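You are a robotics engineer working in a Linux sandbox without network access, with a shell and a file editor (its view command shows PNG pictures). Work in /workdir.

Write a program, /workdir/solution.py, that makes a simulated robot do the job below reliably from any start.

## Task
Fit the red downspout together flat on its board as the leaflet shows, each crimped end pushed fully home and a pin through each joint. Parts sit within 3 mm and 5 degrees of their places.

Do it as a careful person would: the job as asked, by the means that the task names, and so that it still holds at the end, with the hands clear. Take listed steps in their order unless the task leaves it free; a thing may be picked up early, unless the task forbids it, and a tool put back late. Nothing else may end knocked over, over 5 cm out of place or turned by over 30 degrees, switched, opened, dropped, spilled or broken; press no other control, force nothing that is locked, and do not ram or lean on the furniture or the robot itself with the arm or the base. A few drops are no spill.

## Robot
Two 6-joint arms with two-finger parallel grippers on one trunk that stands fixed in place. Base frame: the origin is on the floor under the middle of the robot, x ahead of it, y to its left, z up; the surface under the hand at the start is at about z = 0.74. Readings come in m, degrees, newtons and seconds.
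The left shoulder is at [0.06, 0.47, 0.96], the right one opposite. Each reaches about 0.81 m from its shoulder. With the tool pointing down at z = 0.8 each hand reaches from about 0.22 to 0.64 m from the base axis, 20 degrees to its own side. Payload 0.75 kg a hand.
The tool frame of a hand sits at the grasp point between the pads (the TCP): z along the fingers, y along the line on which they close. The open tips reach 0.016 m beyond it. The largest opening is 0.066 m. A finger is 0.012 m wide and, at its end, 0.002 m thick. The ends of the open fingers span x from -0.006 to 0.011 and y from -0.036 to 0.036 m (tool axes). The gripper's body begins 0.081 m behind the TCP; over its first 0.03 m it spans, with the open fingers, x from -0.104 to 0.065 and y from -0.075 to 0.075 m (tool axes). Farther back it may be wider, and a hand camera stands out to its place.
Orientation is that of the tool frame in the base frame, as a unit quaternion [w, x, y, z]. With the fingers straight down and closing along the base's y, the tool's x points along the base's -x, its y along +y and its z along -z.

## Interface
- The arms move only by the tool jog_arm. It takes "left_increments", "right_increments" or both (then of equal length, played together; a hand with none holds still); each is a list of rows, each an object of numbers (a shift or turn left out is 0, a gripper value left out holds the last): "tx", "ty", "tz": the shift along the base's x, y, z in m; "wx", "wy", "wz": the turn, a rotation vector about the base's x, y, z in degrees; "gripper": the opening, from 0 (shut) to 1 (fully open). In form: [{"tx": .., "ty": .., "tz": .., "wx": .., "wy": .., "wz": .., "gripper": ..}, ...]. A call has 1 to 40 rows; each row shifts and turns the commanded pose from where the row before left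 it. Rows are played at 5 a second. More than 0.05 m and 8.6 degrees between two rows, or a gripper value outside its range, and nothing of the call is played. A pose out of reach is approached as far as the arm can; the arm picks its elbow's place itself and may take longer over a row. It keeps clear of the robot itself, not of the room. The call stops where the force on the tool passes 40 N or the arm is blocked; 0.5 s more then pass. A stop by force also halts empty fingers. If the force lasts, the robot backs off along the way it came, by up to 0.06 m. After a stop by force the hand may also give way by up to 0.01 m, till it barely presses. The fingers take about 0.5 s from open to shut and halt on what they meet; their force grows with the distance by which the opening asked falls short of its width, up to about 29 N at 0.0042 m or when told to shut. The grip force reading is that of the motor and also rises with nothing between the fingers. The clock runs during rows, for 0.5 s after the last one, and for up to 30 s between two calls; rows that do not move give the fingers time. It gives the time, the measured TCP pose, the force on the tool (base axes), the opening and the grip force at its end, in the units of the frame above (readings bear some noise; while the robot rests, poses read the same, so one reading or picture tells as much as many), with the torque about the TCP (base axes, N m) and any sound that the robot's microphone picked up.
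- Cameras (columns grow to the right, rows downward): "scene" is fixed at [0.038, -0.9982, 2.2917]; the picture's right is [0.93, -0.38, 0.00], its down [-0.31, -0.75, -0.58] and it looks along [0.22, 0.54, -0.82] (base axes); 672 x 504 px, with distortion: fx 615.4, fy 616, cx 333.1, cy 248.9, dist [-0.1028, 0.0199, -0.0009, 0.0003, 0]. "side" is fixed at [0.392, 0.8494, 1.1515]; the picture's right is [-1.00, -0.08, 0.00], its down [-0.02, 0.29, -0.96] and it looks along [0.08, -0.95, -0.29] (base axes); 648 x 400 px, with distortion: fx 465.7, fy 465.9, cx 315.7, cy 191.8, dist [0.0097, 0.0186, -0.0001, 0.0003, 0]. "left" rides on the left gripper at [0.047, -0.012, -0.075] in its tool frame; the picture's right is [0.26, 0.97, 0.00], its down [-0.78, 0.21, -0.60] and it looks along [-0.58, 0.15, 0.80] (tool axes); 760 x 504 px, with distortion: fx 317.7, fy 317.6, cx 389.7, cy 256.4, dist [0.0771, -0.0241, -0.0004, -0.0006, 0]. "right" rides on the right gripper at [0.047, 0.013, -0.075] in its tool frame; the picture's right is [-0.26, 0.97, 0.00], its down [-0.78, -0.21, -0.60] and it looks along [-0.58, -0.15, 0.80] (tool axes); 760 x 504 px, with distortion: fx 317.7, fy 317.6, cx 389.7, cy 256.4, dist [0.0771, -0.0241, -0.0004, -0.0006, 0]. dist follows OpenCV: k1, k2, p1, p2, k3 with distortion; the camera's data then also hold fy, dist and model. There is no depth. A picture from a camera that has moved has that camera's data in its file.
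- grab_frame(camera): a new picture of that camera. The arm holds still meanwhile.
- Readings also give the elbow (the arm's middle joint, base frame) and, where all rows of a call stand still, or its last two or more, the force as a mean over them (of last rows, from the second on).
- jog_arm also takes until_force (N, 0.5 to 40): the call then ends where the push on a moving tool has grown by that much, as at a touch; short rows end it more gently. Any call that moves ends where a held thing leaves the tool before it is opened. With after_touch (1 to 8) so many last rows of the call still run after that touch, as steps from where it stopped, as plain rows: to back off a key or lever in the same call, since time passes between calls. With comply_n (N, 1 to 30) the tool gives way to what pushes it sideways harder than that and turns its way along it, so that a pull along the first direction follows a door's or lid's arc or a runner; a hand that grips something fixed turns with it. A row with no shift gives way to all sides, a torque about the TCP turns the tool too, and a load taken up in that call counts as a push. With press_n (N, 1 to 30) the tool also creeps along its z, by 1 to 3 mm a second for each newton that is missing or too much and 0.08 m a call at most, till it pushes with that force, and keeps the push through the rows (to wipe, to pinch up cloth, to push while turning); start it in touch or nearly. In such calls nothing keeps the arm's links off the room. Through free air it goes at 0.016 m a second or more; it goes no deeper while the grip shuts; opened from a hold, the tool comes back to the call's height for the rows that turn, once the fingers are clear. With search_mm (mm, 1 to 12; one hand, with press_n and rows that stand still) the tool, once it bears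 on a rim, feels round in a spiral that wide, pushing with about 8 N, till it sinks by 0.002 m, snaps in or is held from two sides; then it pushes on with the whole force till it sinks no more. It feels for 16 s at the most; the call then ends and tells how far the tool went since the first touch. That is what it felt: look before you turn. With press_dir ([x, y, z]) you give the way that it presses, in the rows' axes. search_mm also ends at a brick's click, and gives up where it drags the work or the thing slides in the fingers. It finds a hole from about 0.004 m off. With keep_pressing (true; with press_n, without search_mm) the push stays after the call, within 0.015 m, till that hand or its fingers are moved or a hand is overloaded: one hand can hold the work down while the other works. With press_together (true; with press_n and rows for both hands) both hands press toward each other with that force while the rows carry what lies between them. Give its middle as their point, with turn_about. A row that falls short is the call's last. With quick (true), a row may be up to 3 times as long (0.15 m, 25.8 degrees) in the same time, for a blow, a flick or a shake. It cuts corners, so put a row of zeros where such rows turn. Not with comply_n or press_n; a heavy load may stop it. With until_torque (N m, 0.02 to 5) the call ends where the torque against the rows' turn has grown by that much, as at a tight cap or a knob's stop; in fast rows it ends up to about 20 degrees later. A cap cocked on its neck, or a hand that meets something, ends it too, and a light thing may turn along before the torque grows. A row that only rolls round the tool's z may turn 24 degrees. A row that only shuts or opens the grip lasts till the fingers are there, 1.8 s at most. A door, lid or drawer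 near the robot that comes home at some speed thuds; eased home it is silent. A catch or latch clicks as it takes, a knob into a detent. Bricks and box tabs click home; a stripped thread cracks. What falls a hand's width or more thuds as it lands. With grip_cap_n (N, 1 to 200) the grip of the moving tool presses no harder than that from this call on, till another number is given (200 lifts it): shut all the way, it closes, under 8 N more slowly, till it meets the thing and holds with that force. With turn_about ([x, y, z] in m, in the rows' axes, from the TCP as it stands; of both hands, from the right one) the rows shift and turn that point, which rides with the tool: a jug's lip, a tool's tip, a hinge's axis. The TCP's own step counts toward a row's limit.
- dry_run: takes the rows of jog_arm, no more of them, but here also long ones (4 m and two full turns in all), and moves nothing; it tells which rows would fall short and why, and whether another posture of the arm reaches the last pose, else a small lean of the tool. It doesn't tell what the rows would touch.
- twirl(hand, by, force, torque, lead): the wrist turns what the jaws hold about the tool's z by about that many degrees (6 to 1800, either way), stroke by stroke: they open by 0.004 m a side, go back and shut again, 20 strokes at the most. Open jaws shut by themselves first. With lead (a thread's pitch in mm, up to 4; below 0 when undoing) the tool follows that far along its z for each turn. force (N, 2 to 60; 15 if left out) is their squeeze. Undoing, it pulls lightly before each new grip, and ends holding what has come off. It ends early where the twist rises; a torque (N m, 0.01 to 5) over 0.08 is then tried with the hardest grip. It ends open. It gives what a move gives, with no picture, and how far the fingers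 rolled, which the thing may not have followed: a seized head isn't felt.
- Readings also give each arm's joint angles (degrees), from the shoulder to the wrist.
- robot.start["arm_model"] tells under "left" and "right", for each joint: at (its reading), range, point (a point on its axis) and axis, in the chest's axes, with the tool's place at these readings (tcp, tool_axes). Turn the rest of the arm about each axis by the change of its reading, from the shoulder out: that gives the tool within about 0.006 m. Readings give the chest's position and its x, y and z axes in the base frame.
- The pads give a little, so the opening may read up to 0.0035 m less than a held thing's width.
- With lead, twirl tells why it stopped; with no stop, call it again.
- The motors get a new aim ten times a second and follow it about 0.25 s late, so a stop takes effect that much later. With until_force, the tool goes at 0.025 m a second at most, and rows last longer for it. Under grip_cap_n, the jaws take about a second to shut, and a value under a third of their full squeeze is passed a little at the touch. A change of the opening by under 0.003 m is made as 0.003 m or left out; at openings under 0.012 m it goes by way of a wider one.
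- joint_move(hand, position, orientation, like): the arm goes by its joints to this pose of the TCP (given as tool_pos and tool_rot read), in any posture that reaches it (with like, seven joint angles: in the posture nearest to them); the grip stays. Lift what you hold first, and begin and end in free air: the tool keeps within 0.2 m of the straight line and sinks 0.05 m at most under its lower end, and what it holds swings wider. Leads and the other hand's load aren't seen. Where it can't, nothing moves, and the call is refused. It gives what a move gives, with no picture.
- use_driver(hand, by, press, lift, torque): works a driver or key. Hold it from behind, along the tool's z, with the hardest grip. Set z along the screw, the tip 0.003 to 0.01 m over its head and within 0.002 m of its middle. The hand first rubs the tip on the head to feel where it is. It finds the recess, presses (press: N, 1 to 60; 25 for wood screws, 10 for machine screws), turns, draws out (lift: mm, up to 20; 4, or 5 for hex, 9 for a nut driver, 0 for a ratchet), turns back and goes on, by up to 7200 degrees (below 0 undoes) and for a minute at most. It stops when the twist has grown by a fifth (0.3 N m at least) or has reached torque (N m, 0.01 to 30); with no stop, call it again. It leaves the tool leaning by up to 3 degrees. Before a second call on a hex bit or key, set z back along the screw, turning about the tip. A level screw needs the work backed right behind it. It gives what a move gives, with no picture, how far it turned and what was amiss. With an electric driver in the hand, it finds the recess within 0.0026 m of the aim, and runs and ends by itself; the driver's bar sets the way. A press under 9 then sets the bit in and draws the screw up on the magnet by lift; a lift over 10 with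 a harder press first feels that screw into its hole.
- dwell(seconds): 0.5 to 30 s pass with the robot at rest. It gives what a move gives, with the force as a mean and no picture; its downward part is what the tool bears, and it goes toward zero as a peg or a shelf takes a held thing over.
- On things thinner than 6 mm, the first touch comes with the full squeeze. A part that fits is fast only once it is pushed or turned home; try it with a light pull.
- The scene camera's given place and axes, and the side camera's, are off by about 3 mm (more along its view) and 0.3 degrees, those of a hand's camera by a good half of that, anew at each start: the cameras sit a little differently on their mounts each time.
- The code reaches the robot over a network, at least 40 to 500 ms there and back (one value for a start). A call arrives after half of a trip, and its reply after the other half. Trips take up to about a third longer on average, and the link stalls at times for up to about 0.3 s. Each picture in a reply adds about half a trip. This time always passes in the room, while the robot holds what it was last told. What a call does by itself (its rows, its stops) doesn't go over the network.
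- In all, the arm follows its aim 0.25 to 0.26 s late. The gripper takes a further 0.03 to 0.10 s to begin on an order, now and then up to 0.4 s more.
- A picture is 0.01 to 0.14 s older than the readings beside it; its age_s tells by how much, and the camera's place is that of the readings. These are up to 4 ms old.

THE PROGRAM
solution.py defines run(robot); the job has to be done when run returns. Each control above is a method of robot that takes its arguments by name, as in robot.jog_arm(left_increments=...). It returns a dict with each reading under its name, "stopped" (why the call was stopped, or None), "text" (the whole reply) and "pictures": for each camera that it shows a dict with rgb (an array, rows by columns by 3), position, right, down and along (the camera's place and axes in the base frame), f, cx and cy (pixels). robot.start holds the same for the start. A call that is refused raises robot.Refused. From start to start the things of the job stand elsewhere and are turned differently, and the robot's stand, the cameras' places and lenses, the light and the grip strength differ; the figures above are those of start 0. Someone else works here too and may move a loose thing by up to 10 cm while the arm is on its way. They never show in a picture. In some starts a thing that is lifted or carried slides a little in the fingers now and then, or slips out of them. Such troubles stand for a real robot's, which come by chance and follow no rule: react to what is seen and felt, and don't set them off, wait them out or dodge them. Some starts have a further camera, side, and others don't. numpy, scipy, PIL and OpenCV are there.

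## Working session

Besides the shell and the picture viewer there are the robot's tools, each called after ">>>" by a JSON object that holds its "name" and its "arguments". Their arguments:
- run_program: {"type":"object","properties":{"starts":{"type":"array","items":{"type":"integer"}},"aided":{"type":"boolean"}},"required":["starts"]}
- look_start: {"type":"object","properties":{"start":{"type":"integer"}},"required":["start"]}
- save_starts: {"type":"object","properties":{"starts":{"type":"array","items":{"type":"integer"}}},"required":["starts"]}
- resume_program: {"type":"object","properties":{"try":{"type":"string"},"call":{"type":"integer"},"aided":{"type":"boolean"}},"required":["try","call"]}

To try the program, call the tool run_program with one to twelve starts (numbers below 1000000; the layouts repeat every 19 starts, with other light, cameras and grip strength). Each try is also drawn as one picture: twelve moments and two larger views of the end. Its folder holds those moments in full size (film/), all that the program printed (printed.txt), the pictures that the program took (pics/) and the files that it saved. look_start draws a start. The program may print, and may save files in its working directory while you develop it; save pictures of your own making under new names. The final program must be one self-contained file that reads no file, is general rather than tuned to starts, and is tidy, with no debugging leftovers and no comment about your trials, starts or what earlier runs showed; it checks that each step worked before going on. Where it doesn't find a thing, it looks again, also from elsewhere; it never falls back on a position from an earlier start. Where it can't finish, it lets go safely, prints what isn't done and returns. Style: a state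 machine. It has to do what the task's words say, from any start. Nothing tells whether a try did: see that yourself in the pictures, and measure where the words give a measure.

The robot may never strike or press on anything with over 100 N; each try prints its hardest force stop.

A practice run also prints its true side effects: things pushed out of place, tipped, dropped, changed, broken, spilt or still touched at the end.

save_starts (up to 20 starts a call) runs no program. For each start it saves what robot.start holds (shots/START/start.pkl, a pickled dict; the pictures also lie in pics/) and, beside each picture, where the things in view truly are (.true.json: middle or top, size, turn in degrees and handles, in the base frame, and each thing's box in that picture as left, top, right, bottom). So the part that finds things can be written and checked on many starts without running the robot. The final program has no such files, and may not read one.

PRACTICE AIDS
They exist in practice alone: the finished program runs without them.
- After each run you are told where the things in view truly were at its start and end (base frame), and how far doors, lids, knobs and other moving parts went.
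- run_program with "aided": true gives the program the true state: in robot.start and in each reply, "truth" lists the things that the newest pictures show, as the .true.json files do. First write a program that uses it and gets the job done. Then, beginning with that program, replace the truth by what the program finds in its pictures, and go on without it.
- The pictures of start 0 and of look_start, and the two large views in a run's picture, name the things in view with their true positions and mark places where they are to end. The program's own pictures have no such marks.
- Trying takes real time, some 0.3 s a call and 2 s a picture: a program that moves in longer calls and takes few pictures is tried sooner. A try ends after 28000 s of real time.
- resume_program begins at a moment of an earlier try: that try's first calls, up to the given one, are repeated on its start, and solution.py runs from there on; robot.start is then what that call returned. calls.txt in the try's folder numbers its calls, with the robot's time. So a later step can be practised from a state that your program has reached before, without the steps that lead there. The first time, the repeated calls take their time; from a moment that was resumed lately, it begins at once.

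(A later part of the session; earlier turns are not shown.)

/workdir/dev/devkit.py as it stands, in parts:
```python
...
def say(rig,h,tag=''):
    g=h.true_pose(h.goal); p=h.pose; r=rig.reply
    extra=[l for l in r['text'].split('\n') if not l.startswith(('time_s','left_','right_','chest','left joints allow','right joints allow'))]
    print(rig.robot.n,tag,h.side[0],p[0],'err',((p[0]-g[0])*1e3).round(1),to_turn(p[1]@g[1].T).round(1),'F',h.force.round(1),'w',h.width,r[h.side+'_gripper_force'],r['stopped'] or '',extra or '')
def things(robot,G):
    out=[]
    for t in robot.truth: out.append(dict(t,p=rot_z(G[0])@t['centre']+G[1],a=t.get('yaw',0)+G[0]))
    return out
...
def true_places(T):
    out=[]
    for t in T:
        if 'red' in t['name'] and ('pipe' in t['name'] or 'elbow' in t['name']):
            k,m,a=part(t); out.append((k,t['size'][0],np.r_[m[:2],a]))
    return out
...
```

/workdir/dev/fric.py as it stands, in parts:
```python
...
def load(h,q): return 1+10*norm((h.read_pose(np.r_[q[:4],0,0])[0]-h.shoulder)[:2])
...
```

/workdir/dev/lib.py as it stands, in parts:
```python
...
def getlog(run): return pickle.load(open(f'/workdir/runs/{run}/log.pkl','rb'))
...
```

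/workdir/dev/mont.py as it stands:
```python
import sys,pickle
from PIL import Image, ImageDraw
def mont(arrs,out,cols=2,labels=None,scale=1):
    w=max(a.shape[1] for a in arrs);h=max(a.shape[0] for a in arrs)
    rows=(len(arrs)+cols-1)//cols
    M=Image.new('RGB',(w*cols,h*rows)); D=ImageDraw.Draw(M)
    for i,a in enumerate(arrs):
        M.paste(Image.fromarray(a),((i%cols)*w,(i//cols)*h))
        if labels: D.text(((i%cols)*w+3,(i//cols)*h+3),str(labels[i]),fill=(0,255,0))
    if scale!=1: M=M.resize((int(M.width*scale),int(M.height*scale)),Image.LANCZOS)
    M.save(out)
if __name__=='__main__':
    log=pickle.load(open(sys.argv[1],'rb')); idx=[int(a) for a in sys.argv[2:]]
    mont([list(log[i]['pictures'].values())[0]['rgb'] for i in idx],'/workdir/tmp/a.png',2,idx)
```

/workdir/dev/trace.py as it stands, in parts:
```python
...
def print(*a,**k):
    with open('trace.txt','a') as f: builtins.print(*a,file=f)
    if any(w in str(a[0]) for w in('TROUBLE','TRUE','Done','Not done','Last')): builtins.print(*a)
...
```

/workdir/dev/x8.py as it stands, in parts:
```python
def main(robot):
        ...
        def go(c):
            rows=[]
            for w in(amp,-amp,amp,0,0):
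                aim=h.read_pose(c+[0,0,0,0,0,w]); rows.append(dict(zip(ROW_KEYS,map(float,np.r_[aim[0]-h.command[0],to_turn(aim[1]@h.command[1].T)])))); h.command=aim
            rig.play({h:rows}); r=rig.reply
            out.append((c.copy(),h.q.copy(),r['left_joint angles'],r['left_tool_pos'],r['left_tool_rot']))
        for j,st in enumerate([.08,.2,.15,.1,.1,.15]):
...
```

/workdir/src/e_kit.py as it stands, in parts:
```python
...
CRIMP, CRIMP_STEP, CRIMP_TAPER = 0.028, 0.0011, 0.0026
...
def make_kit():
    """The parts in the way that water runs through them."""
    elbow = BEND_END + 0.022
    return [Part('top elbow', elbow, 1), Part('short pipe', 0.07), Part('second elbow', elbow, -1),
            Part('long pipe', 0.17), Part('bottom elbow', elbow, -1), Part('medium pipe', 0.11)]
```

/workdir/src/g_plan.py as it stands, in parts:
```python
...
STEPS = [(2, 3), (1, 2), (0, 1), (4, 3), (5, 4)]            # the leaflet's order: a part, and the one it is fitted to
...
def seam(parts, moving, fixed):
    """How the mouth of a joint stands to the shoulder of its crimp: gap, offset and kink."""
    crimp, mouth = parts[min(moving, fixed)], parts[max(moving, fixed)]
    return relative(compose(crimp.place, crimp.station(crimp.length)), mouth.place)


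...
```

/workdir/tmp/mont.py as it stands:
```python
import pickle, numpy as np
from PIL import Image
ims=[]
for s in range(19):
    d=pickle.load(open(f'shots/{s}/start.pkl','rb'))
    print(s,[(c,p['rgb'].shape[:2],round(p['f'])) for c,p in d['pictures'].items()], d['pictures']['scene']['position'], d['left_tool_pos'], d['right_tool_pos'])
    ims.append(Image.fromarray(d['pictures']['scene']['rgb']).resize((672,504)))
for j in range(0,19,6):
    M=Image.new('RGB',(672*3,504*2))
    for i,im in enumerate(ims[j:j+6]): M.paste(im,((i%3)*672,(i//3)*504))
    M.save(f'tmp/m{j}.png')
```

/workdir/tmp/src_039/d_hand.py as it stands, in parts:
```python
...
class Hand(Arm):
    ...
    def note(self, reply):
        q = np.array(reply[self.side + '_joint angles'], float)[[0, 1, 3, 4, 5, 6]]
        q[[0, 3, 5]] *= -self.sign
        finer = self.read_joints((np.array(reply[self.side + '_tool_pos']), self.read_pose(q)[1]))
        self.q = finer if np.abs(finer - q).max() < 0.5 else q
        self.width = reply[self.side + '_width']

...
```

```bash
cd /workdir; cat > tmp/q.py <<'E'
exec(open('/workdir/dev/lib.py').read())
last=None
for n,k,kw,r in getlog('041_start130'):
    T=r.get('truth')
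    if not T: continue
    s=[(*t['centre'],t['yaw'],t['tilt']) for t in T if 'pin' in t['name'] and t['centre'][1]<-0.1]+[(*t['centre'],t['yaw']) for t in T if 'medium' in t['name']]+[(*t['centre'],t['yaw']) for t in T if 'long' in t['name']]
    if len(s)==3 and s!=last: print(n,k,s); last=s
E
python tmp/q.py | tail -40; for f in runs/0{35,39,28,30}_*/; do python - "$f" <<'E'
import sys,pickle
try:
    L=pickle.load(open(sys.argv[1]+'log.pkl','rb'))
    T=[r['truth'] for n,k,kw,r in L if r.get('truth')][-1]
    print(sys.argv[1],[t['centre'][2] for t in T if 'pin' in t['name']])
except Exception as e: pass
E
done
```

```text
697 jog_arm [(0.522, -0.131, 0.838, 128.0, 0), (0.469, -0.145, 0.792, -164.0), (0.596, 0.047, 0.792, -86.0)]
715 jog_arm [(0.522, -0.131, 0.838, 128.0, 0), (0.469, -0.145, 0.792, -164.0), (0.597, 0.046, 0.792, -87.0)]
765 jog_arm [(0.522, -0.131, 0.838, 128.0, 0), (0.469, -0.145, 0.792, -164.0), (0.598, 0.046, 0.792, -88.0)]
786 jog_arm [(0.522, -0.131, 0.838, 128.0, 0), (0.469, -0.145, 0.792, -164.0), (0.598, 0.045, 0.792, -88.0)]
787 jog_arm [(0.522, -0.131, 0.838, 128.0, 0), (0.469, -0.145, 0.792, -164.0), (0.599, 0.045, 0.792, -89.0)]
820 jog_arm [(0.522, -0.131, 0.838, 128.0, 0), (0.47, -0.146, 0.792, -164.0), (0.599, 0.045, 0.792, -89.0)]
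821 jog_arm [(0.52, -0.132, 0.838, 128.0, 0), (0.467, -0.148, 0.792, -163.0), (0.599, 0.045, 0.792, -89.0)]
822 jog_arm [(0.521, -0.13, 0.839, 128.0, 0), (0.469, -0.146, 0.793, -163.0), (0.6, 0.046, 0.792, -89.0)]
823 jog_arm [(0.52, -0.13, 0.839, 128.0, 1), (0.468, -0.145, 0.793, -164.0), (0.6, 0.046, 0.792, -89.0)]
824 jog_arm [(0.52, -0.13, 0.839, 128.0, 1), (0.468, -0.145, 0.792, -164.0), (0.6, 0.046, 0.792, -89.0)]
825 jog_arm [(0.515, -0.135, 0.842, 100.0, 30), (0.467, -0.144, 0.792, -166.0), (0.6, 0.046, 0.792, -89.0)]
840 jog_arm [(0.52, -0.13, 0.839, 91.0, 0), (0.467, -0.144, 0.793, -166.0), (0.6, 0.046, 0.792, -89.0)]
841 jog_arm [(0.52, -0.13, 0.838, 93.0, 0), (0.467, -0.145, 0.792, -164.0), (0.6, 0.046, 0.792, -89.0)]
842 jog_arm [(0.52, -0.131, 0.838, 93.0, 0), (0.467, -0.146, 0.792, -164.0), (0.6, 0.046, 0.792, -89.0)]
843 jog_arm [(0.519, -0.13, 0.839, 93.0, 0), (0.466, -0.145, 0.793, -164.0), (0.6, 0.046, 0.792, -89.0)]
844 jog_arm [(0.519, -0.13, 0.839, 93.0, 0), (0.467, -0.145, 0.793, -164.0), (0.6, 0.046, 0.792, -89.0)]
845 jog_arm [(0.52, -0.13, 0.839, 93.0, 0), (0.467, -0.144, 0.793, -164.0), (0.6, 0.046, 0.792, -89.0)]
846 jog_arm [(0.518, -0.13, 0.838, 127.0, 0), (0.466, -0.143, 0.792, -165.0), (0.599, 0.046, 0.792, -89.0)]
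861 jog_arm [(0.518, -0.13, 0.838, 127.0, 0), (0.466, -0.144, 0.792, -165.0), (0.599, 0.046, 0.792, -89.0)]
862 jog_arm [(0.517, -0.13, 0.838, 127.0, 0), (0.465, -0.145, 0.792, -165.0), (0.599, 0.046, 0.792, -89.0)]
863 jog_arm [(0.517, -0.129, 0.839, 127.0, 0), (0.464, -0.144, 0.793, -165.0), (0.599, 0.046, 0.792, -89.0)]
864 jog_arm [(0.517, -0.129, 0.839, 128.0, 0), (0.464, -0.144, 0.793, -165.0), (0.599, 0.046, 0.792, -89.0)]
865 jog_arm [(0.517, -0.13, 0.839, 127.0, 0), (0.464, -0.145, 0.794, -165.0), (0.599, 0.046, 0.792, -89.0)]
866 jog_arm [(0.517, -0.129, 0.839, 127.0, 0), (0.465, -0.143, 0.793, -165.0), (0.599, 0.046, 0.792, -89.0)]
867 jog_arm [(0.516, -0.13, 0.838, 127.0, 0), (0.463, -0.144, 0.793, -165.0), (0.599, 0.046, 0.792, -90.0)]
868 jog_arm [(0.516, -0.13, 0.838, 127.0, 0), (0.463, -0.144, 0.792, -165.0), (0.599, 0.045, 0.792, -90.0)]
883 jog_arm [(0.515, -0.129, 0.838, 126.0, 0), (0.463, -0.143, 0.792, -165.0), (0.598, 0.045, 0.792, -90.0)]
884 jog_arm [(0.516, -0.128, 0.839, 126.0, 0), (0.464, -0.142, 0.793, -165.0), (0.598, 0.046, 0.792, -90.0)]
885 jog_arm [(0.516, -0.129, 0.838, 126.0, 0), (0.463, -0.143, 0.793, -165.0), (0.598, 0.046, 0.792, -90.0)]
886 jog_arm [(0.516, -0.129, 0.839, 126.0, 0), (0.463, -0.143, 0.793, -165.0), (0.598, 0.046, 0.792, -90.0)]
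887 jog_arm [(0.513, -0.13, 0.84, 122.0, 17), (0.463, -0.143, 0.792, -165.0), (0.598, 0.046, 0.792, -90.0)]
runs/035_start110/ [0.838, 0.838, 0.838, 0.838, 0.838]
runs/035_start113/ [0.838, 0.838, 0.838, 0.838, 0.838]
runs/035_start116/ [0.838, 0.838, 0.838, 0.838, 0.838]
runs/035_start119/ [0.838, 0.838, 0.838, 0.838, 0.838]
runs/035_start121/ [0.838, 0.838, 0.838, 0.838, 0.838]
runs/035_start122/ [0.759, 0.759, 0.759, 0.758, 0.759]
runs/035_start123/ [0.838, 0.838, 0.838, 0.838, 0.838]
runs/035_start124/ [0.838, 0.838, 0.838, 0.838, 0.838]
runs/035_start125/ [0.838, 0.838, 0.838, 0.838, 0.838]
runs/035_start126/ [0.838, 0.838, 0.838, 0.758, 0.838]
runs/039_start128/ [0.838, 0.838, 0.838, 0.838, 0.838]
runs/039_start130/ [0.838, 0.838, 0.838, 0.838, 0.838]
runs/039_start131/ [0.838, 0.838, 0.838, 0.838, 0.838]
runs/039_start133/ [0.838, 0.838, 0.838, 0.838, 0.838]
runs/039_start134/ [0.838, 0.838, 0.838, 0.838, 0.838]
runs/039_start136/ [0.838, 0.838, 0.838, 0.838, 0.838]
runs/039_start137/ [0.838, 0.838, 0.838, 0.838, 0.838]
runs/039_start139/ [0.838, 0.838, 0.838, 0.838, 0.838]
runs/039_start145/ [0.838, 0.838, 0.838, 0.838, 0.838]
runs/039_start146/ [0.838, 0.838, 0.838, 0.838, 0.838]
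runs/028_start100/ [0.758, 0.758, 0.758, 0.759, 0.758]
runs/028_start101/ [0.758, 0.759, 0.758, 0.758, 0.758]
runs/028_start102/ [0.838, 0.838, 0.838, 0.838, 0.838]
runs/028_start103/ [0.759, 0.759, 0.759, 0.758, 0.759]
runs/028_start104/ [0.838, 0.838, 0.838, 0.838, 0.838]
runs/028_start105/ [0.758, 0.758, 0.759, 0.759, 0.759]
runs/028_start106/ [0.838, 0.838, 0.838, 0.838, 0.838]
runs/028_start107/ [0.758, 0.758, 0.758, 0.758, 0.758]
runs/028_start108/ [0.758, 0.759, 0.759, 0.759, 0.759]
runs/028_start109/ [0.759, 0.758, 0.758, 0.759, 0.759]
runs/030_start109/ [0.838, 0.838, 0.838, 0.838, 0.838]
runs/030_start110/ [0.758, 0.759, 0.759, 0.758, 0.758]
runs/030_start111/ [0.838, 0.838, 0.838, 0.838, 0.838]
runs/030_start112/ [0.838, 0.838, 0.838, 0.838, 0.838]
runs/030_start113/ [0.758, 0.759, 0.759, 0.759, 0.759]
runs/030_start114/ [0.838, 0.838, 0.838, 0.838, 0.838]
runs/030_start115/ [0.838, 0.838, 0.838, 0.838, 0.838]
runs/030_start116/ [0.759, 0.759, 0.758, 0.758, 0.759]
runs/030_start117/ [0.838, 0.838, 0.838, 0.838, 0.838]
runs/030_start118/ [0.838, 0.838, 0.838, 0.838, 0.838]
```

```bash
cd /workdir; cat dev/lib.py | head -60; cat > dev/kinks.py <<'E'
exec(open('/workdir/dev/lib.py').read())
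import re
def hist(run,N0=0):
    tr=[l.rstrip() for l in open(f'/workdir/runs/{run}/'+('trace.txt' if os.path.exists(f'/workdir/runs/{run}/trace.txt') else 'printed.txt')) if re.match(r'\d+ \[',l)]
    marks=[(int(l.split()[0]),' '.join(l.split()[2:5])) for l in tr]
    log=getlog(run); T=[r['truth'] for n,k,kw,r in log if r.get('truth')][-1]
    class R: truth=T
    def kit_of(T,prev):
        R.truth=T; P=true_places(things(R,(0,np.zeros(3))))
        if len(P)<6: return None
        kit=make_kit()
        for i,p in enumerate(kit):
            c=[q for k,l,q in P if k==p.bend and (k or abs(l-p.length-CRIMP)<.01)]
            p.place=max(c,key=lambda q:q[1]*(1 if i==2 else -1))
        return kit
    seq={}
    for n,k,kw,r in log:
        if r.get('truth'):
            kit=kit_of(r['truth'],None)
            if kit: seq[n]=kit
    ns=sorted(seq); last=None
    for (a,nm),(b,_) in zip(marks,marks[1:]+[(10**6,'')]):
        c=[n for n in ns if n<=b]
        if not c: continue
        kit=seq[c[-1]]; ss=[seam(kit,*s) for s in STEPS]
        s=' '.join('%5.1f/%2.0f'%(x[0]*1e3,x[2]) if abs(x[0])<.03 and abs(x[1])<.01 else '       .' for x in ss)+'  L %s'%(kit[3].place*[1e3,1e3,1]).round(0)
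        if s!=last and not s.startswith('       .'): print('%4d %-20s'%(a,nm),s)
        last=s
if __name__=='__main__':
  for run in sorted(sum((glob.glob(f'/workdir/runs/{a}*') for a in sys.argv[1:]),[])):
    print(run); hist(run.split('/')[-1])
E
python dev/kinks.py 039
```

```text
import glob,pickle,json,sys,time
exec(''.join(open(f).read() for f in sorted(glob.glob('/workdir/src/[a-y]_*.py'))))
np.set_printoptions(precision=4,suppress=True,linewidth=200)
sys.path.insert(0,'/workdir/dev')
from mont import mont
from PIL import Image
exec(open('/workdir/dev/devkit.py').read())
def arms_of(f):
    hs,kw=pickle.load(open(f,'rb')); arms={}
    for d in hs: a=Arm(d['side']); a.errors=d['errors']; arms[d['side']]=a
    return arms,kw
def pic(f):
    j=json.load(open(f[:-4]+'.json')); j['rgb']=np.array(Image.open(f).convert('RGB')); j['position']=np.array(j['position']); return j
def views_of(run,arms):
    return {f.split('/')[-1][:-4]:View(arms[f.split('_')[-1][:-4]],pic(f)) for f in sorted(glob.glob(f'/workdir/runs/{run}/pics/*.png')) if f.split('_')[-1][:-4] in arms and '/000_' not in f}
def show(v,k=2,g=.75): return (255*(cv2.resize(v.rgb,None,fx=k,fy=k,interpolation=cv2.INTER_CUBIC)/255.)**g).astype(np.uint8)
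def draw(im,v,P,col=(0,255,255),k=2,r=1):
    for u in v.project(np.array(P).reshape(-1,3)):
        if abs(u).max()<5000: cv2.circle(im,(int(u[0]*k+(k-1)/2+.5),int(u[1]*k+(k-1)/2+.5)),r,col,-1)
def survey(run):
    arms,kw=arms_of(f'/workdir/runs/{run}/rig.pkl'); V=list(views_of(run,arms).values())
    if len(V)==19: V.pop(9)
    for v,(p,a) in zip(V,kw['poses']): v.place,v.axes=p,a
    class R: truth=kw.get('first',kw['truth'])
    return arms,V,things(R,kw['G'])
RUNS=[f'023_start{n}' for n in range(19,29)]
def jobstate(run,call):
    d,hs,ps,pins,out=pickle.load(open(f'/workdir/runs/{run}/job{call}.pkl','rb')); arms={}
    for x in hs: a=Arm(x['side']); a.errors=x['errors']; a.tint=x['tint']; arms[a.side]=a
    kit=make_kit()
    for p,x in zip(kit,ps): p.place,p.pinned=x
    return d,arms,kit,[Pin(p) for p in pins]
import functools
@functools.cache
def getlog(run): return pickle.load(open(f'/workdir/runs/{run}/log.pkl','rb'))
@functools.cache
def picmap(run):
    """call number -> picture file"""
    log=getlog(run); calls=[n for n,k,kw,r in log if k=='grab_frame']
    fs=sorted(glob.glob(f'/workdir/runs/{run}/pics/*.png'),key=lambda f:int(f.split('/')[-1].split('_')[0]))
    fs=[f for f in fs if '/000_' not in f]
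    return dict(zip(calls[::-1],fs[::-1]))
def view_at(run,call,arms):
    f=picmap(run)[call]; sd=f.split('_')[-1][:-4]
    arms[sd].width=[r[sd+'_width'] for n,k,kw,r in getlog(run) if (n<call or n==1) and sd+'_width' in r][-1]
    return View(arms[f.split('_')[-1][:-4]],pic(f))
def offjob(run,call):
    d,arms,kit,pins=jobstate(run,call); j=Job.__new__(Job); j.__dict__.update(d); j.hands=list(arms.values()); j.parts,j.pins=kit,pins; return j,arms
def truth_at(run,a,b,G):
    """things as last told between calls a and b"""
    out=[]
    for n,k,kw,r in pickle.load(open(f'/workdir/runs/{run}/log.pkl','rb')):
        if a<=n<=b and r.get('truth'):
            class R: truth=r['truth']
            for t in things(R,G): out=[o for o in out if not(o['name']==t['name'] and norm(o['p']-t['p'])<.02)]+[t]
    return out
def errs(j,T): return ' '.join('BSALCM'[i]+(str((relative(true_of(p,p.place,T),p.place)*[1e3,1e3,1]).round(1)) if p.place is not None else '-') for i,p in enumerate(j.parts))
/workdir/runs/039_start128
  99 PUSH A left           16.1/ 0        .        .        .        .  L [635.  44. -90.]
 185 PUSH A left            1.6/-1        .        .        .        .  L [636.  44. -90.]
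 220 PUSH S left            1.6/-2  -0.3/-1        .        .        .  L [639.  43. -91.]
 269 PUSH B left            0.6/-2  -0.1/ 0   0.7/ 0        .        .  L [639.  43. -91.]
 312 PUSH C right           2.1/-3   0.0/ 0   0.7/ 1  -0.7/ 0        .  L [640.  43. -91.]
 359 PUSH M right           2.1/-3   0.0/ 0   0.7/ 1   0.2/ 0   1.5/ 0  L [640.  43. -91.]
 390 PIN C right            1.0/-2   0.0/ 0   0.7/ 1   0.2/-1   2.5/ 0  L [639.  44. -90.]
 418 PIN L left             0.6/-1   0.7/-1   0.7/ 1   0.2/-1   2.5/ 0  L [639.  44. -90.]
 450 PIN A left             0.6/-1  -0.3/ 0   1.9/ 0   0.2/-1   2.5/ 0  L [639.  44. -90.]
 479 PUSH B left            1.1/-3   0.0/ 0   0.7/ 1   0.3/ 0   2.2/ 0  L [642.  43. -91.]
 524 PIN S left             2.1/-3  -0.2/-1   0.3/ 0  -0.7/ 0   2.2/ 0  L [642.  42. -91.]
 557 PUSH M right           2.1/-3  -0.2/-1   0.3/ 0  -0.8/ 0   1.3/-1  L [642.  42. -91.]
 588 PIN M right            2.1/-3  -0.2/-1   0.3/ 0   1.2/ 0   0.3/ 0  L [642.  42. -91.]
/workdir/runs/039_start130
 132 PUSH A left            1.1/ 0        .        .        .        .  L [582. 114. -90.]
 181 PUSH S left            0.2/-1   0.8/-1        .        .        .  L [585. 114. -91.]
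 224 PUSH B left            1.2/-1  -0.2/-1   0.9/ 0        .        .  L [585. 113. -91.]
 249 CARRY C right          0.2/-1  -0.2/-1  -0.1/ 0        .        .  L [585. 114. -91.]
 270 PUSH C right           2.0/-2   1.7/-3   0.5/ 0        .        .  L [588. 142. -88.]
 359 CARRY C right          1.0/-2   1.7/-3   0.5/ 0        .        .  L [588. 143. -88.]
 380 PUSH C right           2.0/-2   1.7/-3   0.5/ 0  16.4/ 0        .  L [588. 142. -88.]
 406 PUSH C right           2.6/-3   0.9/-3   0.3/ 1  -0.6/ 0        .  L [590. 144. -88.]
 444 PUSH M right           2.6/-3   0.9/-3   0.3/ 1  -0.6/ 0   1.3/ 0  L [590. 144. -88.]
 474 PIN C right            1.6/-2   0.9/-3  -0.1/ 0  -1.2/ 0   3.9/-1  L [589. 145. -87.]
 507 PIN L left             0.7/-2   1.1/-3  -0.1/ 0   0.9/ 0   4.9/-1  L [588. 147. -87.]
 539 PUSH S left            1.6/-2   0.1/ 0   1.2/-3  -1.1/ 0   4.9/-1  L [589. 145. -87.]
 556 PIN A left             2.1/-3  -0.6/ 0   2.2/-2  -1.1/ 0   4.9/-1  L [589. 145. -87.]
 588 PUSH B left            1.6/-2   0.1/-1   1.2/ 0  -1.1/ 0   4.9/-1  L [589. 145. -87.]
 604 PIN S left             1.6/-2   0.1/-1   0.2/ 0  -1.1/ 0   4.9/-1  L [589. 145. -87.]
 639 PUSH M right           0.8/-1   0.1/-1   0.2/ 0   0.5/-2   1.7/-1  L [589. 146. -86.]
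 671 PIN M right            0.8/-1   0.1/-1   0.2/ 0   1.1/-3   0.3/ 0  L [589. 146. -86.]
/workdir/runs/039_start131
  97 PUSH A left            1.1/-1        .        .        .        .  L [587.  67. -89.]
 157 PUSH S left           -0.4/ 0   0.7/-1        .        .        .  L [587.  67. -89.]
 197 PUSH B left            0.6/ 0  -0.3/ 0   0.7/ 0        .        .  L [587.  66. -89.]
 243 PUSH C right           0.6/ 0   0.4/-1   0.2/ 0  -0.2/ 2        .  L [587.  67. -89.]
 288 PUSH M right           1.1/ 0  -0.2/ 0   0.2/ 0  -0.6/ 0   0.9/ 1  L [587.  67. -88.]
 319 PIN C right            0.1/ 0   0.0/ 0  -0.0/ 0   0.4/ 0  -0.3/ 1  L [588.  68. -88.]
 354 PIN L left             0.1/ 0   1.0/ 0  -0.0/ 0   0.4/ 0   0.6/ 1  L [588.  68. -88.]
 388 PIN A left             0.1/ 0   0.0/ 0  -0.0/ 0   0.4/ 0   0.6/ 1  L [588.  68. -88.]
 436 PIN S left             0.1/ 0  -0.2/ 0   0.2/ 0   0.4/ 0   0.6/ 1  L [588.  68. -88.]
 484 PIN M right            0.1/ 0  -0.2/ 0   0.2/ 0   0.5/ 0   0.3/ 1  L [589.  68. -88.]
/workdir/runs/039_start133
 156 PUSH A left            1.6/-2        .        .        .        .  L [638.  10. -91.]
 223 PUSH S left            2.7/ 0   0.7/ 0        .        .        .  L [639.   9. -91.]
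 272 PUSH B left            1.7/ 0   2.0/ 0   0.4/ 0        .        .  L [639.   9. -91.]
 317 PUSH C right           1.2/-1   0.8/ 0   0.4/ 1   0.3/ 0        .  L [638.  12. -91.]
 365 PUSH M right           1.2/-1   0.8/ 0   0.4/ 1   0.3/ 0   2.5/-1  L [638.  12. -91.]
 396 PIN C right            1.2/-1  -0.2/ 0   0.1/ 1  -0.8/ 0   3.7/ 0  L [638.  13. -91.]
 431 PIN L left             1.1/ 0  -1.1/ 0   0.6/ 0   0.2/-1   3.7/ 0  L [636.  14. -90.]
 464 PIN A right            1.1/ 0  -0.2/ 0   1.3/ 1  -0.8/-1   3.7/ 0  L [636.  13. -90.]
 504 PIN S right            1.7/ 1  -1.2/ 0   1.9/-1  -0.8/-1   3.7/ 0  L [636.  13. -90.]
 542 PUSH M right           0.7/ 1  -0.2/ 0   1.9/-1   1.2/-1   1.5/ 1  L [636.  14. -90.]
 575 PIN M right            0.7/ 1   0.7/ 0   0.9/-1  -0.4/ 0   0.3/ 0  L [637.  14. -90.]
/workdir/runs/039_start134
  97 PUSH A left            1.1/-1        .        .        .        .  L [584.  67. -89.]
 169 PUSH S left            0.6/-1  -0.3/ 0        .        .        .  L [588.  66. -90.]
 214 PUSH B left            0.6/-1  -0.3/ 0   0.7/ 0        .        .  L [588.  65. -90.]
 259 PUSH C right           1.6/ 0  -0.3/ 0  -0.3/ 0   0.4/ 1        .  L [587.  65. -89.]
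 307 PUSH M right           1.6/ 0  -0.3/ 0  -0.3/ 0   1.4/ 1   1.3/ 0  L [587.  65. -89.]
 339 PIN C right            1.6/ 0   0.9/ 0  -0.3/ 0  -0.0/ 0   0.9/ 2  L [588.  64. -89.]
 369 PUSH A left            0.6/ 0   0.6/ 0   3.5/ 1   0.6/-1   1.1/ 2  L [590.  63. -89.]
 385 PIN L left             0.6/ 0   1.9/-1   3.3/ 2   0.6/-1   1.1/ 2  L [590.  63. -89.]
 417 PUSH S left            0.1/ 0   0.6/-2   5.0/ 1  -0.4/ 0   2.1/ 2  L [593.  62. -90.]
 439 PUSH B left            0.1/ 0   0.6/-2   0.7/ 1  -0.4/ 0   2.1/ 2  L [593.  62. -90.]
 467 PIN A left             0.6/-1  -0.1/ 0   0.9/ 0  -0.4/ 0   2.1/ 2  L [593.  62. -90.]
 513 PIN S right            0.6/-1  -0.1/ 0   0.7/ 0  -0.4/ 0   2.1/ 2  L [593.  62. -90.]
 562 PIN M right            1.6/-1  -0.1/ 0   0.7/ 0  -0.4/ 0   0.8/ 1  L [593.  61. -90.]
/workdir/runs/039_start136
  84 PUSH A left            1.6/-2        .        .        .        .  L [640.  13. -91.]
 127 PUSH S left            1.2/-1   0.8/ 0        .        .        .  L [641.  13. -91.]
 175 PUSH B left            1.2/-1   0.8/ 0  -0.1/ 0        .        .  L [641.  13. -91.]
 225 PUSH C right           2.2/-1  -0.2/ 0  -0.3/ 0  -0.4/ 1        .  L [639.  13. -91.]
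 274 PUSH M right           0.2/ 1  -0.2/ 0  -0.3/ 0  -0.0/ 0   6.1/-1  L [639.  15. -89.]
 305 PIN C right            0.2/ 1  -0.2/ 0  -0.3/ 0   0.6/-1   5.6/ 0  L [639.  15. -89.]
 372 PIN L left             0.6/ 0   0.2/ 1  -0.3/ 0  -0.0/ 0   6.3/-1  L [639.  16. -89.]
 420 PIN A left            -0.4/ 0  -0.1/ 0   3.3/ 2   0.4/ 1   7.7/-2  L [640.  17. -89.]
 457 PUSH B left           -0.4/ 0  -0.3/ 0   0.4/ 1  -0.0/ 0   7.3/-1  L [641.  16. -89.]
 556 PUSH M right          -0.4/ 0  -0.3/ 0   0.4/ 1   0.0/ 0   0.6/ 1  L [641.  16. -89.]
 594 PIN S left             0.6/ 0  -0.3/ 0   0.7/ 0  -0.0/ 0   0.3/ 1  L [642.  15. -89.]
 646 PIN M right           -0.4/ 0  -0.3/ 0   0.7/ 0   0.0/ 0   0.5/ 0  L [643.  16. -89.]
/workdir/runs/039_start137
 110 PUSH A left            1.6/ 0        .        .        .        .  L [582.  60. -89.]
 150 PUSH S left            1.6/-1  -0.8/ 0        .        .        .  L [585.  60. -90.]
 197 PUSH B left            1.1/ 0   0.8/ 0   0.6/ 0        .        .  L [585.  60. -90.]
 242 PUSH C right           1.6/-1   0.9/ 1   0.6/ 0   1.2/-1        .  L [585.  61. -90.]
 283 PUSH M right           1.6/-1   0.9/ 1   0.6/ 0   0.2/-1   0.5/ 0  L [585.  61. -90.]
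 314 PIN C right            0.6/ 0  -0.1/ 0   0.4/ 1  -0.0/ 0   3.9/-2  L [584.  63. -89.]
 345 PIN L right            1.1/-2  -0.2/ 0   1.4/ 2   1.0/ 1   3.9/-2  L [587.  65. -90.]
 379 PIN A left             1.6/ 0  -0.3/ 0   1.6/ 0   1.0/ 0   4.8/-2  L [584.  65. -89.]
 434 PIN S right            1.6/ 0  -0.1/ 0   0.8/-2   1.0/ 0   4.8/-2  L [584.  65. -89.]
 467 PUSH M right           0.6/ 1  -0.1/ 0   0.8/-2   0.6/-2   2.0/-3  L [584.  66. -88.]
 483 PUSH M right           0.1/ 0   0.3/ 1   0.8/-2   1.3/-3   2.3/-1  L [586.  67. -88.]
 515 PIN M right            0.1/ 0   0.3/ 1   0.8/-2   0.6/-2   0.3/ 0  L [586.  67. -88.]
/workdir/runs/039_start139
  82 PUSH A left            3.7/-3        .        .        .        .  L [636. 167. -92.]
 112 PUSH A left            0.8/-1        .        .        .        .  L [637. 165. -92.]
 146 PUSH S left            0.8/-2   0.0/-1        .        .        .  L [640. 164. -93.]
 189 PUSH B left            1.4/-3   1.6/-4  19.8/ 2        .        .  L [655. 157. -96.]
 269 PUSH B left            1.7/-3   2.9/-3   0.9/ 0        .        .  L [658. 155. -95.]
 309 PUSH C right           2.7/-3   2.6/-3   0.7/ 0   0.6/ 1        .  L [658. 157. -95.]
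 355 PUSH M right           2.6/-2   2.6/-3   0.7/ 0   0.4/ 0   3.0/ 0  L [657. 157. -94.]
 386 PIN C left             1.5/-2   2.9/-3   0.7/ 0   0.0/-1   3.8/ 2  L [658. 157. -94.]
 424 PIN L left             1.5/-2   2.6/-2   0.9/-1   0.0/-1   3.8/ 2  L [658. 157. -94.]
 459 PUSH S left            1.6/-3   0.7/-1   3.7/-3   0.2/ 0   3.6/ 2  L [662. 156. -95.]
 488 PIN A left             1.9/-3   0.0/ 0   2.1/-2   0.2/-1   3.6/ 2  L [660. 156. -94.]
 522 PUSH B left            2.0/-3   1.0/ 0   0.9/ 2   0.2/-1   3.4/ 1  L [660. 155. -94.]
 557 PIN S left             1.9/-3   0.7/ 0   0.6/ 0   1.2/-1   3.4/ 1  L [660. 156. -94.]
 593 PUSH M right           1.9/-2   0.7/ 0   0.6/ 0   0.1/-2   1.8/ 3  L [658. 156. -93.]
 626 PIN M right            1.9/-3   0.7/ 0   0.6/ 0   1.4/ 0   0.9/ 0  L [659. 156. -94.]
/workdir/runs/039_start145
 112 PUSH A left            0.6/-1        .        .        .        .  L [585.  60. -90.]
 153 PUSH S left            1.1/ 0   0.8/ 0        .        .        .  L [585.  59. -90.]
 195 PUSH B left            0.6/-1  -0.1/ 0   1.3/ 2        .        .  L [585.  59. -90.]
 238 PUSH C right           0.6/-1  -0.3/ 0   1.3/ 2   0.2/-1        .  L [586.  60. -90.]
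 282 PUSH M right           0.6/ 0  -0.3/ 0   1.3/ 2  -0.4/-1   2.5/-1  L [584.  60. -89.]
 312 PIN C right            0.6/-1  -0.3/ 0   1.3/ 2   0.6/ 0   2.2/-1  L [587.  60. -90.]
 343 PIN L left             0.6/ 0  -0.1/ 0   1.3/ 2   0.6/-1   2.2/-1  L [585.  60. -89.]
 375 PIN A left             0.6/ 0  -0.1/ 0   2.3/ 2   0.6/-1   2.2/-1  L [585.  60. -89.]
 414 PUSH B left            1.6/-1  -0.3/ 0  -0.1/ 0  -0.4/ 0   2.2/-1  L [588.  59. -90.]
 447 PIN S right            0.6/-1   0.9/ 0  -0.1/ 0  -0.4/ 0   2.2/-1  L [588.  59. -90.]
 478 PUSH M right           0.6/-1   0.9/ 0  -0.1/ 0  -0.4/ 0   0.5/ 0  L [588.  59. -90.]
 509 PIN M right            0.6/-1   0.9/ 0  -0.1/ 0   1.6/ 0   0.3/ 0  L [587.  59. -90.]
/workdir/runs/039_start146
 155 PUSH A left            2.1/-1        .        .        .        .  L [587.  67. -89.]
 227 PUSH S left            0.6/-1  -0.3/ 0        .        .        .  L [590.  67. -90.]
 273 PUSH B left            0.6/-1  -0.1/ 0   0.2/ 0        .        .  L [590.  67. -90.]
 320 PUSH C right           0.6/ 0  -0.1/ 0   0.2/ 0   0.6/-1        .  L [588.  67. -89.]
 369 PUSH M right           0.6/ 0  -0.3/ 0   0.2/ 0  -0.4/-1   0.5/ 0  L [588.  68. -89.]
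 413 PIN C right            0.6/ 0  -0.3/ 0   0.2/ 0  -1.0/ 0   1.0/-1  L [588.  68. -89.]
 471 PIN L left             0.6/-1   0.9/ 0   0.9/ 0  -1.0/ 1   1.0/-1  L [590.  68. -90.]
 501 PIN A left             0.1/ 0   0.5/ 0   1.4/-2  -1.0/ 1   1.0/-1  L [591.  68. -90.]
 538 PUSH B left            0.1/ 0  -0.4/ 0   0.4/ 1   0.6/ 0   0.3/ 0  L [591.  68. -90.]
 571 PIN S left             0.1/ 0  -0.4/ 0   0.6/ 0   0.6/ 0   0.3/ 0  L [591.  68. -90.]
 619 PIN M right            1.1/ 0  -0.4/ 0   0.6/ 0   0.6/ 0   1.0/-1  L [592.  67. -90.]
```

```bash
cd /workdir; cat > tmp/q.py <<'E'
exec(open('/workdir/dev/lib.py').read())
run=sys.argv[1]; rng=eval(sys.argv[2]); sd=sys.argv[3]
for n,k,kw,r in getlog(run):
    T=r.get('truth')
    if not any(a<=n<=b for a,b in rng) or k!='jog_arm': continue
    rows=list(kw.values())[0]
    print(n,len(rows),'g' if 'gripper' in rows[0] else ' ',np.array(r[sd+'_tool_pos'])*1e3,r[sd+'_tool_rot'],r[sd+'_force'],r[sd+'_wrist_torque'],r[sd+'_width'],r[sd+'_gripper_force'],[l for l in r['text'].split('\n') if 'sound' in l.lower() or 'click' in l])
    print('      ',*['%s %.0f %.0f %.0f %.0f/%.0f |'%(t['name'].replace('red ','')[:3],*(np.array(t['centre'])*1e3),t['yaw'],t['tilt']) for t in T if 'board' not in t['name'] and (t['centre'][1]<0.06 if sd=='right' else t['centre'][1]>0.0)])
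E
python tmp/q.py 041_start130 "[(818,827),(839,847),(882,888)]" right; python tmp/q.py 041_start130 "[(713,723),(738,747),(763,769),(785,793)]" left | grep -v '^[0-9]'
```

```text
818 12   [ 463.5 -147.1  853.8] [-0.004, -0.112, 0.994, 0.001] [0.5, 1.4, -1.5] [-0.02, 0.07, -0.01] 0.0655 0.1 []
       elb 398 272 792 -84/0 | sho 481 233 792 -9/0 | elb 560 183 792 -10/180 | lon 596 47 792 -86/0 | she 516 227 838 95/0 | she 590 131 838 29/0 | she 448 238 838 87/0 |
       elb 398 271 792 -84/0 | sho 481 232 792 -9/0 | elb 560 183 792 -9/180 | lon 596 47 792 -86/0 | she 516 227 838 95/0 | she 590 131 838 29/0 | she 448 237 838 87/0 |
       elb 404 275 793 -86/0 | sho 486 234 792 -11/0 | elb 564 182 792 -11/180 | lon 597 46 792 -87/0 | she 521 228 838 94/0 | she 592 130 838 29/0 | she 453 240 838 85/0 |
       elb 405 275 792 -86/0 | sho 486 234 792 -11/0 | elb 564 182 792 -11/180 | lon 597 46 792 -87/0 | she 521 228 838 94/0 | she 592 130 838 29/0 | she 453 240 838 85/0 |
       elb 405 275 792 -86/0 | sho 486 234 792 -11/0 | elb 564 182 792 -11/180 | lon 597 46 792 -87/0 | she 521 228 838 94/0 | she 592 130 838 29/0 | she 453 240 838 85/0 |
       elb 404 278 793 -86/1 | sho 485 235 792 -12/0 | elb 563 182 792 -11/180 | lon 597 46 792 -87/0 | she 520 228 838 93/0 | she 592 130 838 29/0 | she 452 242 838 84/0 |
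       elb 403 277 793 -86/0 | sho 485 235 792 -11/1 | elb 563 182 792 -11/180 | lon 597 46 792 -87/0 | she 521 228 838 93/0 | she 592 130 838 29/0 | she 452 241 839 85/1 |
       elb 404 277 793 -86/0 | sho 485 235 792 -11/1 | elb 563 182 792 -11/180 | lon 597 46 792 -87/0 | she 521 228 838 93/0 | she 592 130 838 29/0 | she 452 241 839 85/1 |
       elb 403 277 793 -86/0 | sho 485 235 792 -11/1 | elb 563 182 792 -11/180 | lon 597 46 792 -87/0 | she 521 228 838 93/0 | she 592 130 838 29/0 | she 452 241 839 85/1 |
       elb 403 277 792 -86/0 | sho 485 235 792 -11/0 | elb 563 182 792 -11/180 | lon 597 46 792 -87/0 | she 521 228 838 93/0 | she 592 130 838 29/0 | she 451 241 838 85/0 |
       elb 403 277 792 -86/0 | sho 485 235 792 -11/0 | elb 563 182 792 -11/180 | lon 597 46 792 -87/0 | she 521 228 838 93/0 | she 592 130 838 29/0 | she 451 241 838 85/0 |
       elb 403 277 792 -86/0 | sho 485 235 792 -11/0 | elb 563 182 792 -11/180 | lon 597 46 792 -87/0 | she 521 228 838 93/0 | she 592 130 838 29/0 | she 451 241 838 85/0 |
       elb 403 277 792 -86/0 | sho 485 235 792 -11/0 | elb 563 182 792 -11/180 | lon 597 46 792 -87/0 | she 521 228 838 93/0 | she 592 130 838 29/0 | she 451 241 838 87/0 |
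       elb 407 279 793 -87/0 | sho 488 236 793 -12/0 | elb 564 183 792 -12/180 | lon 597 46 792 -87/0 | she 523 229 838 93/0 | she 592 130 838 29/0 | she 455 242 839 86/0 |
       elb 407 279 793 -87/0 | sho 488 236 793 -12/0 | elb 564 183 792 -12/180 | lon 597 46 792 -87/0 | she 523 229 838 93/0 | she 592 130 838 29/0 | she 455 242 839 86/0 |
       elb 408 281 794 -87/1 | sho 489 237 793 -12/1 | elb 565 183 792 -13/180 | lon 597 46 792 -87/0 | she 524 229 838 92/0 | she 592 130 838 29/0 | she 456 243 839 85/1 |
       elb 409 280 793 -87/1 | sho 490 237 793 -12/1 | elb 566 183 792 -13/180 | lon 597 46 792 -87/0 | she 525 229 839 92/0 | she 593 130 838 28/0 | she 457 243 839 86/1 |
       elb 408 280 793 -87/1 | sho 490 237 793 -12/1 | elb 566 183 792 -13/180 | lon 597 46 792 -87/0 | she 525 229 838 92/0 | she 593 130 838 28/0 | she 456 243 839 86/1 |
       elb 408 280 794 -87/1 | sho 490 237 793 -12/1 | elb 566 183 792 -13/180 | lon 597 46 792 -87/0 | she 525 229 838 92/0 | she 593 130 838 28/0 | she 456 243 839 86/1 |
       elb 408 281 792 -87/0 | sho 489 237 792 -13/0 | elb 566 183 792 -12/180 | lon 597 46 792 -87/0 | she 524 229 838 92/0 | she 593 130 838 28/0 | she 456 245 838 111/0 |
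       elb 408 281 792 -87/0 | sho 489 237 792 -13/0 | elb 566 183 792 -12/180 | lon 597 46 792 -87/0 | she 524 229 838 92/0 | she 593 130 838 28/0 | she 456 245 838 111/0 |
       elb 408 281 792 -87/0 | sho 489 237 792 -13/0 | elb 566 183 792 -12/180 | lon 597 46 792 -87/0 | she 524 229 838 92/0 | she 593 130 838 28/0 | she 456 245 838 111/0 |
       elb 408 280 792 -87/0 | sho 489 237 792 -12/0 | elb 566 183 792 -12/180 | lon 597 46 792 -87/0 | she 524 229 838 92/0 | she 593 130 838 28/0 | she 455 244 838 112/0 |
       elb 411 281 793 -88/0 | sho 492 237 793 -13/0 | elb 568 183 792 -13/180 | lon 598 46 792 -88/0 | she 527 229 838 91/0 | she 595 130 838 28/0 | she 458 244 839 112/0 |
       elb 411 281 793 -88/0 | sho 492 237 793 -13/0 | elb 568 183 792 -13/180 | lon 598 46 792 -88/0 | she 527 229 838 91/0 | she 595 130 838 28/0 | she 458 244 839 112/0 |
       elb 411 281 793 -88/0 | sho 492 237 793 -13/0 | elb 568 183 792 -13/180 | lon 598 46 792 -88/0 | she 527 229 838 91/0 | she 595 130 838 28/0 | she 458 244 839 112/0 |
       elb 411 281 792 -88/0 | sho 492 237 792 -13/0 | elb 568 183 792 -13/180 | lon 598 46 792 -88/0 | she 527 229 838 91/0 | she 595 130 838 28/0 | she 459 244 838 105/0 |
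       elb 411 281 792 -88/0 | sho 492 237 792 -13/0 | elb 568 183 792 -13/180 | lon 598 46 792 -88/0 | she 527 229 838 91/0 | she 595 130 838 28/0 | she 459 244 838 105/0 |
       elb 411 281 792 -88/0 | sho 492 237 792 -13/0 | elb 568 183 792 -13/180 | lon 598 46 792 -88/0 | she 527 229 838 91/0 | she 595 130 838 28/0 | she 459 244 838 105/0 |
       elb 411 280 792 -88/0 | sho 492 236 792 -13/0 | elb 568 183 792 -13/180 | lon 598 45 792 -88/0 | she 527 229 838 92/0 | she 595 129 838 28/0 | she 459 243 838 105/0 |
       elb 415 281 794 -88/0 | sho 495 237 793 -13/0 | elb 571 182 793 -13/180 | lon 599 45 792 -89/0 | she 531 229 839 91/0 | she 597 129 838 27/0 | she 463 244 839 104/0 |
       elb 415 283 793 -88/0 | sho 495 238 792 -13/0 | elb 571 183 792 -13/180 | lon 599 45 792 -89/0 | she 531 230 838 91/0 | she 597 129 838 27/0 | she 462 245 838 104/0 |
       elb 415 283 793 -88/0 | sho 495 238 792 -13/0 | elb 571 183 792 -13/180 | lon 599 45 792 -89/0 | she 531 230 838 91/0 | she 597 129 838 27/0 | she 462 245 838 104/0 |
       elb 415 283 793 -88/0 | sho 495 238 792 -13/0 | elb 571 183 792 -13/180 | lon 599 45 792 -89/0 | she 531 230 838 91/0 | she 597 129 838 27/0 | she 462 245 838 104/0 |
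       elb 415 283 793 -88/0 | sho 495 238 792 -13/0 | elb 571 183 792 -13/180 | lon 599 45 792 -89/0 | she 530 230 838 91/0 | she 597 129 838 27/0 | she 462 245 838 104/0 |
       elb 415 282 792 -88/0 | sho 495 238 792 -13/0 | elb 571 183 792 -13/180 | lon 599 45 792 -89/0 | she 530 230 838 91/0 | she 597 129 838 27/0 | she 462 245 838 104/0 |
       elb 415 282 792 -88/0 | sho 495 238 792 -13/0 | elb 571 183 792 -13/180 | lon 599 45 792 -89/0 | she 530 230 838 91/0 | she 597 129 838 27/0 | she 462 245 838 104/0 |Traceback (most recent call last):
  File "/workdir/tmp/q.py", line 8, in <module>
    print('      ',*['%s %.0f %.0f %.0f %.0f/%.0f |'%(t['name'].replace('red ','')[:3],*(np.array(t['centre'])*1e3),t['yaw'],t['tilt']) for t in T if 'board' not in t['name'] and (t['centre'][1]<0.06 if sd=='right' else t['centre'][1]>0.0)])
                                                                                                                    ~^^^^^^^
KeyError: 'yaw'
```

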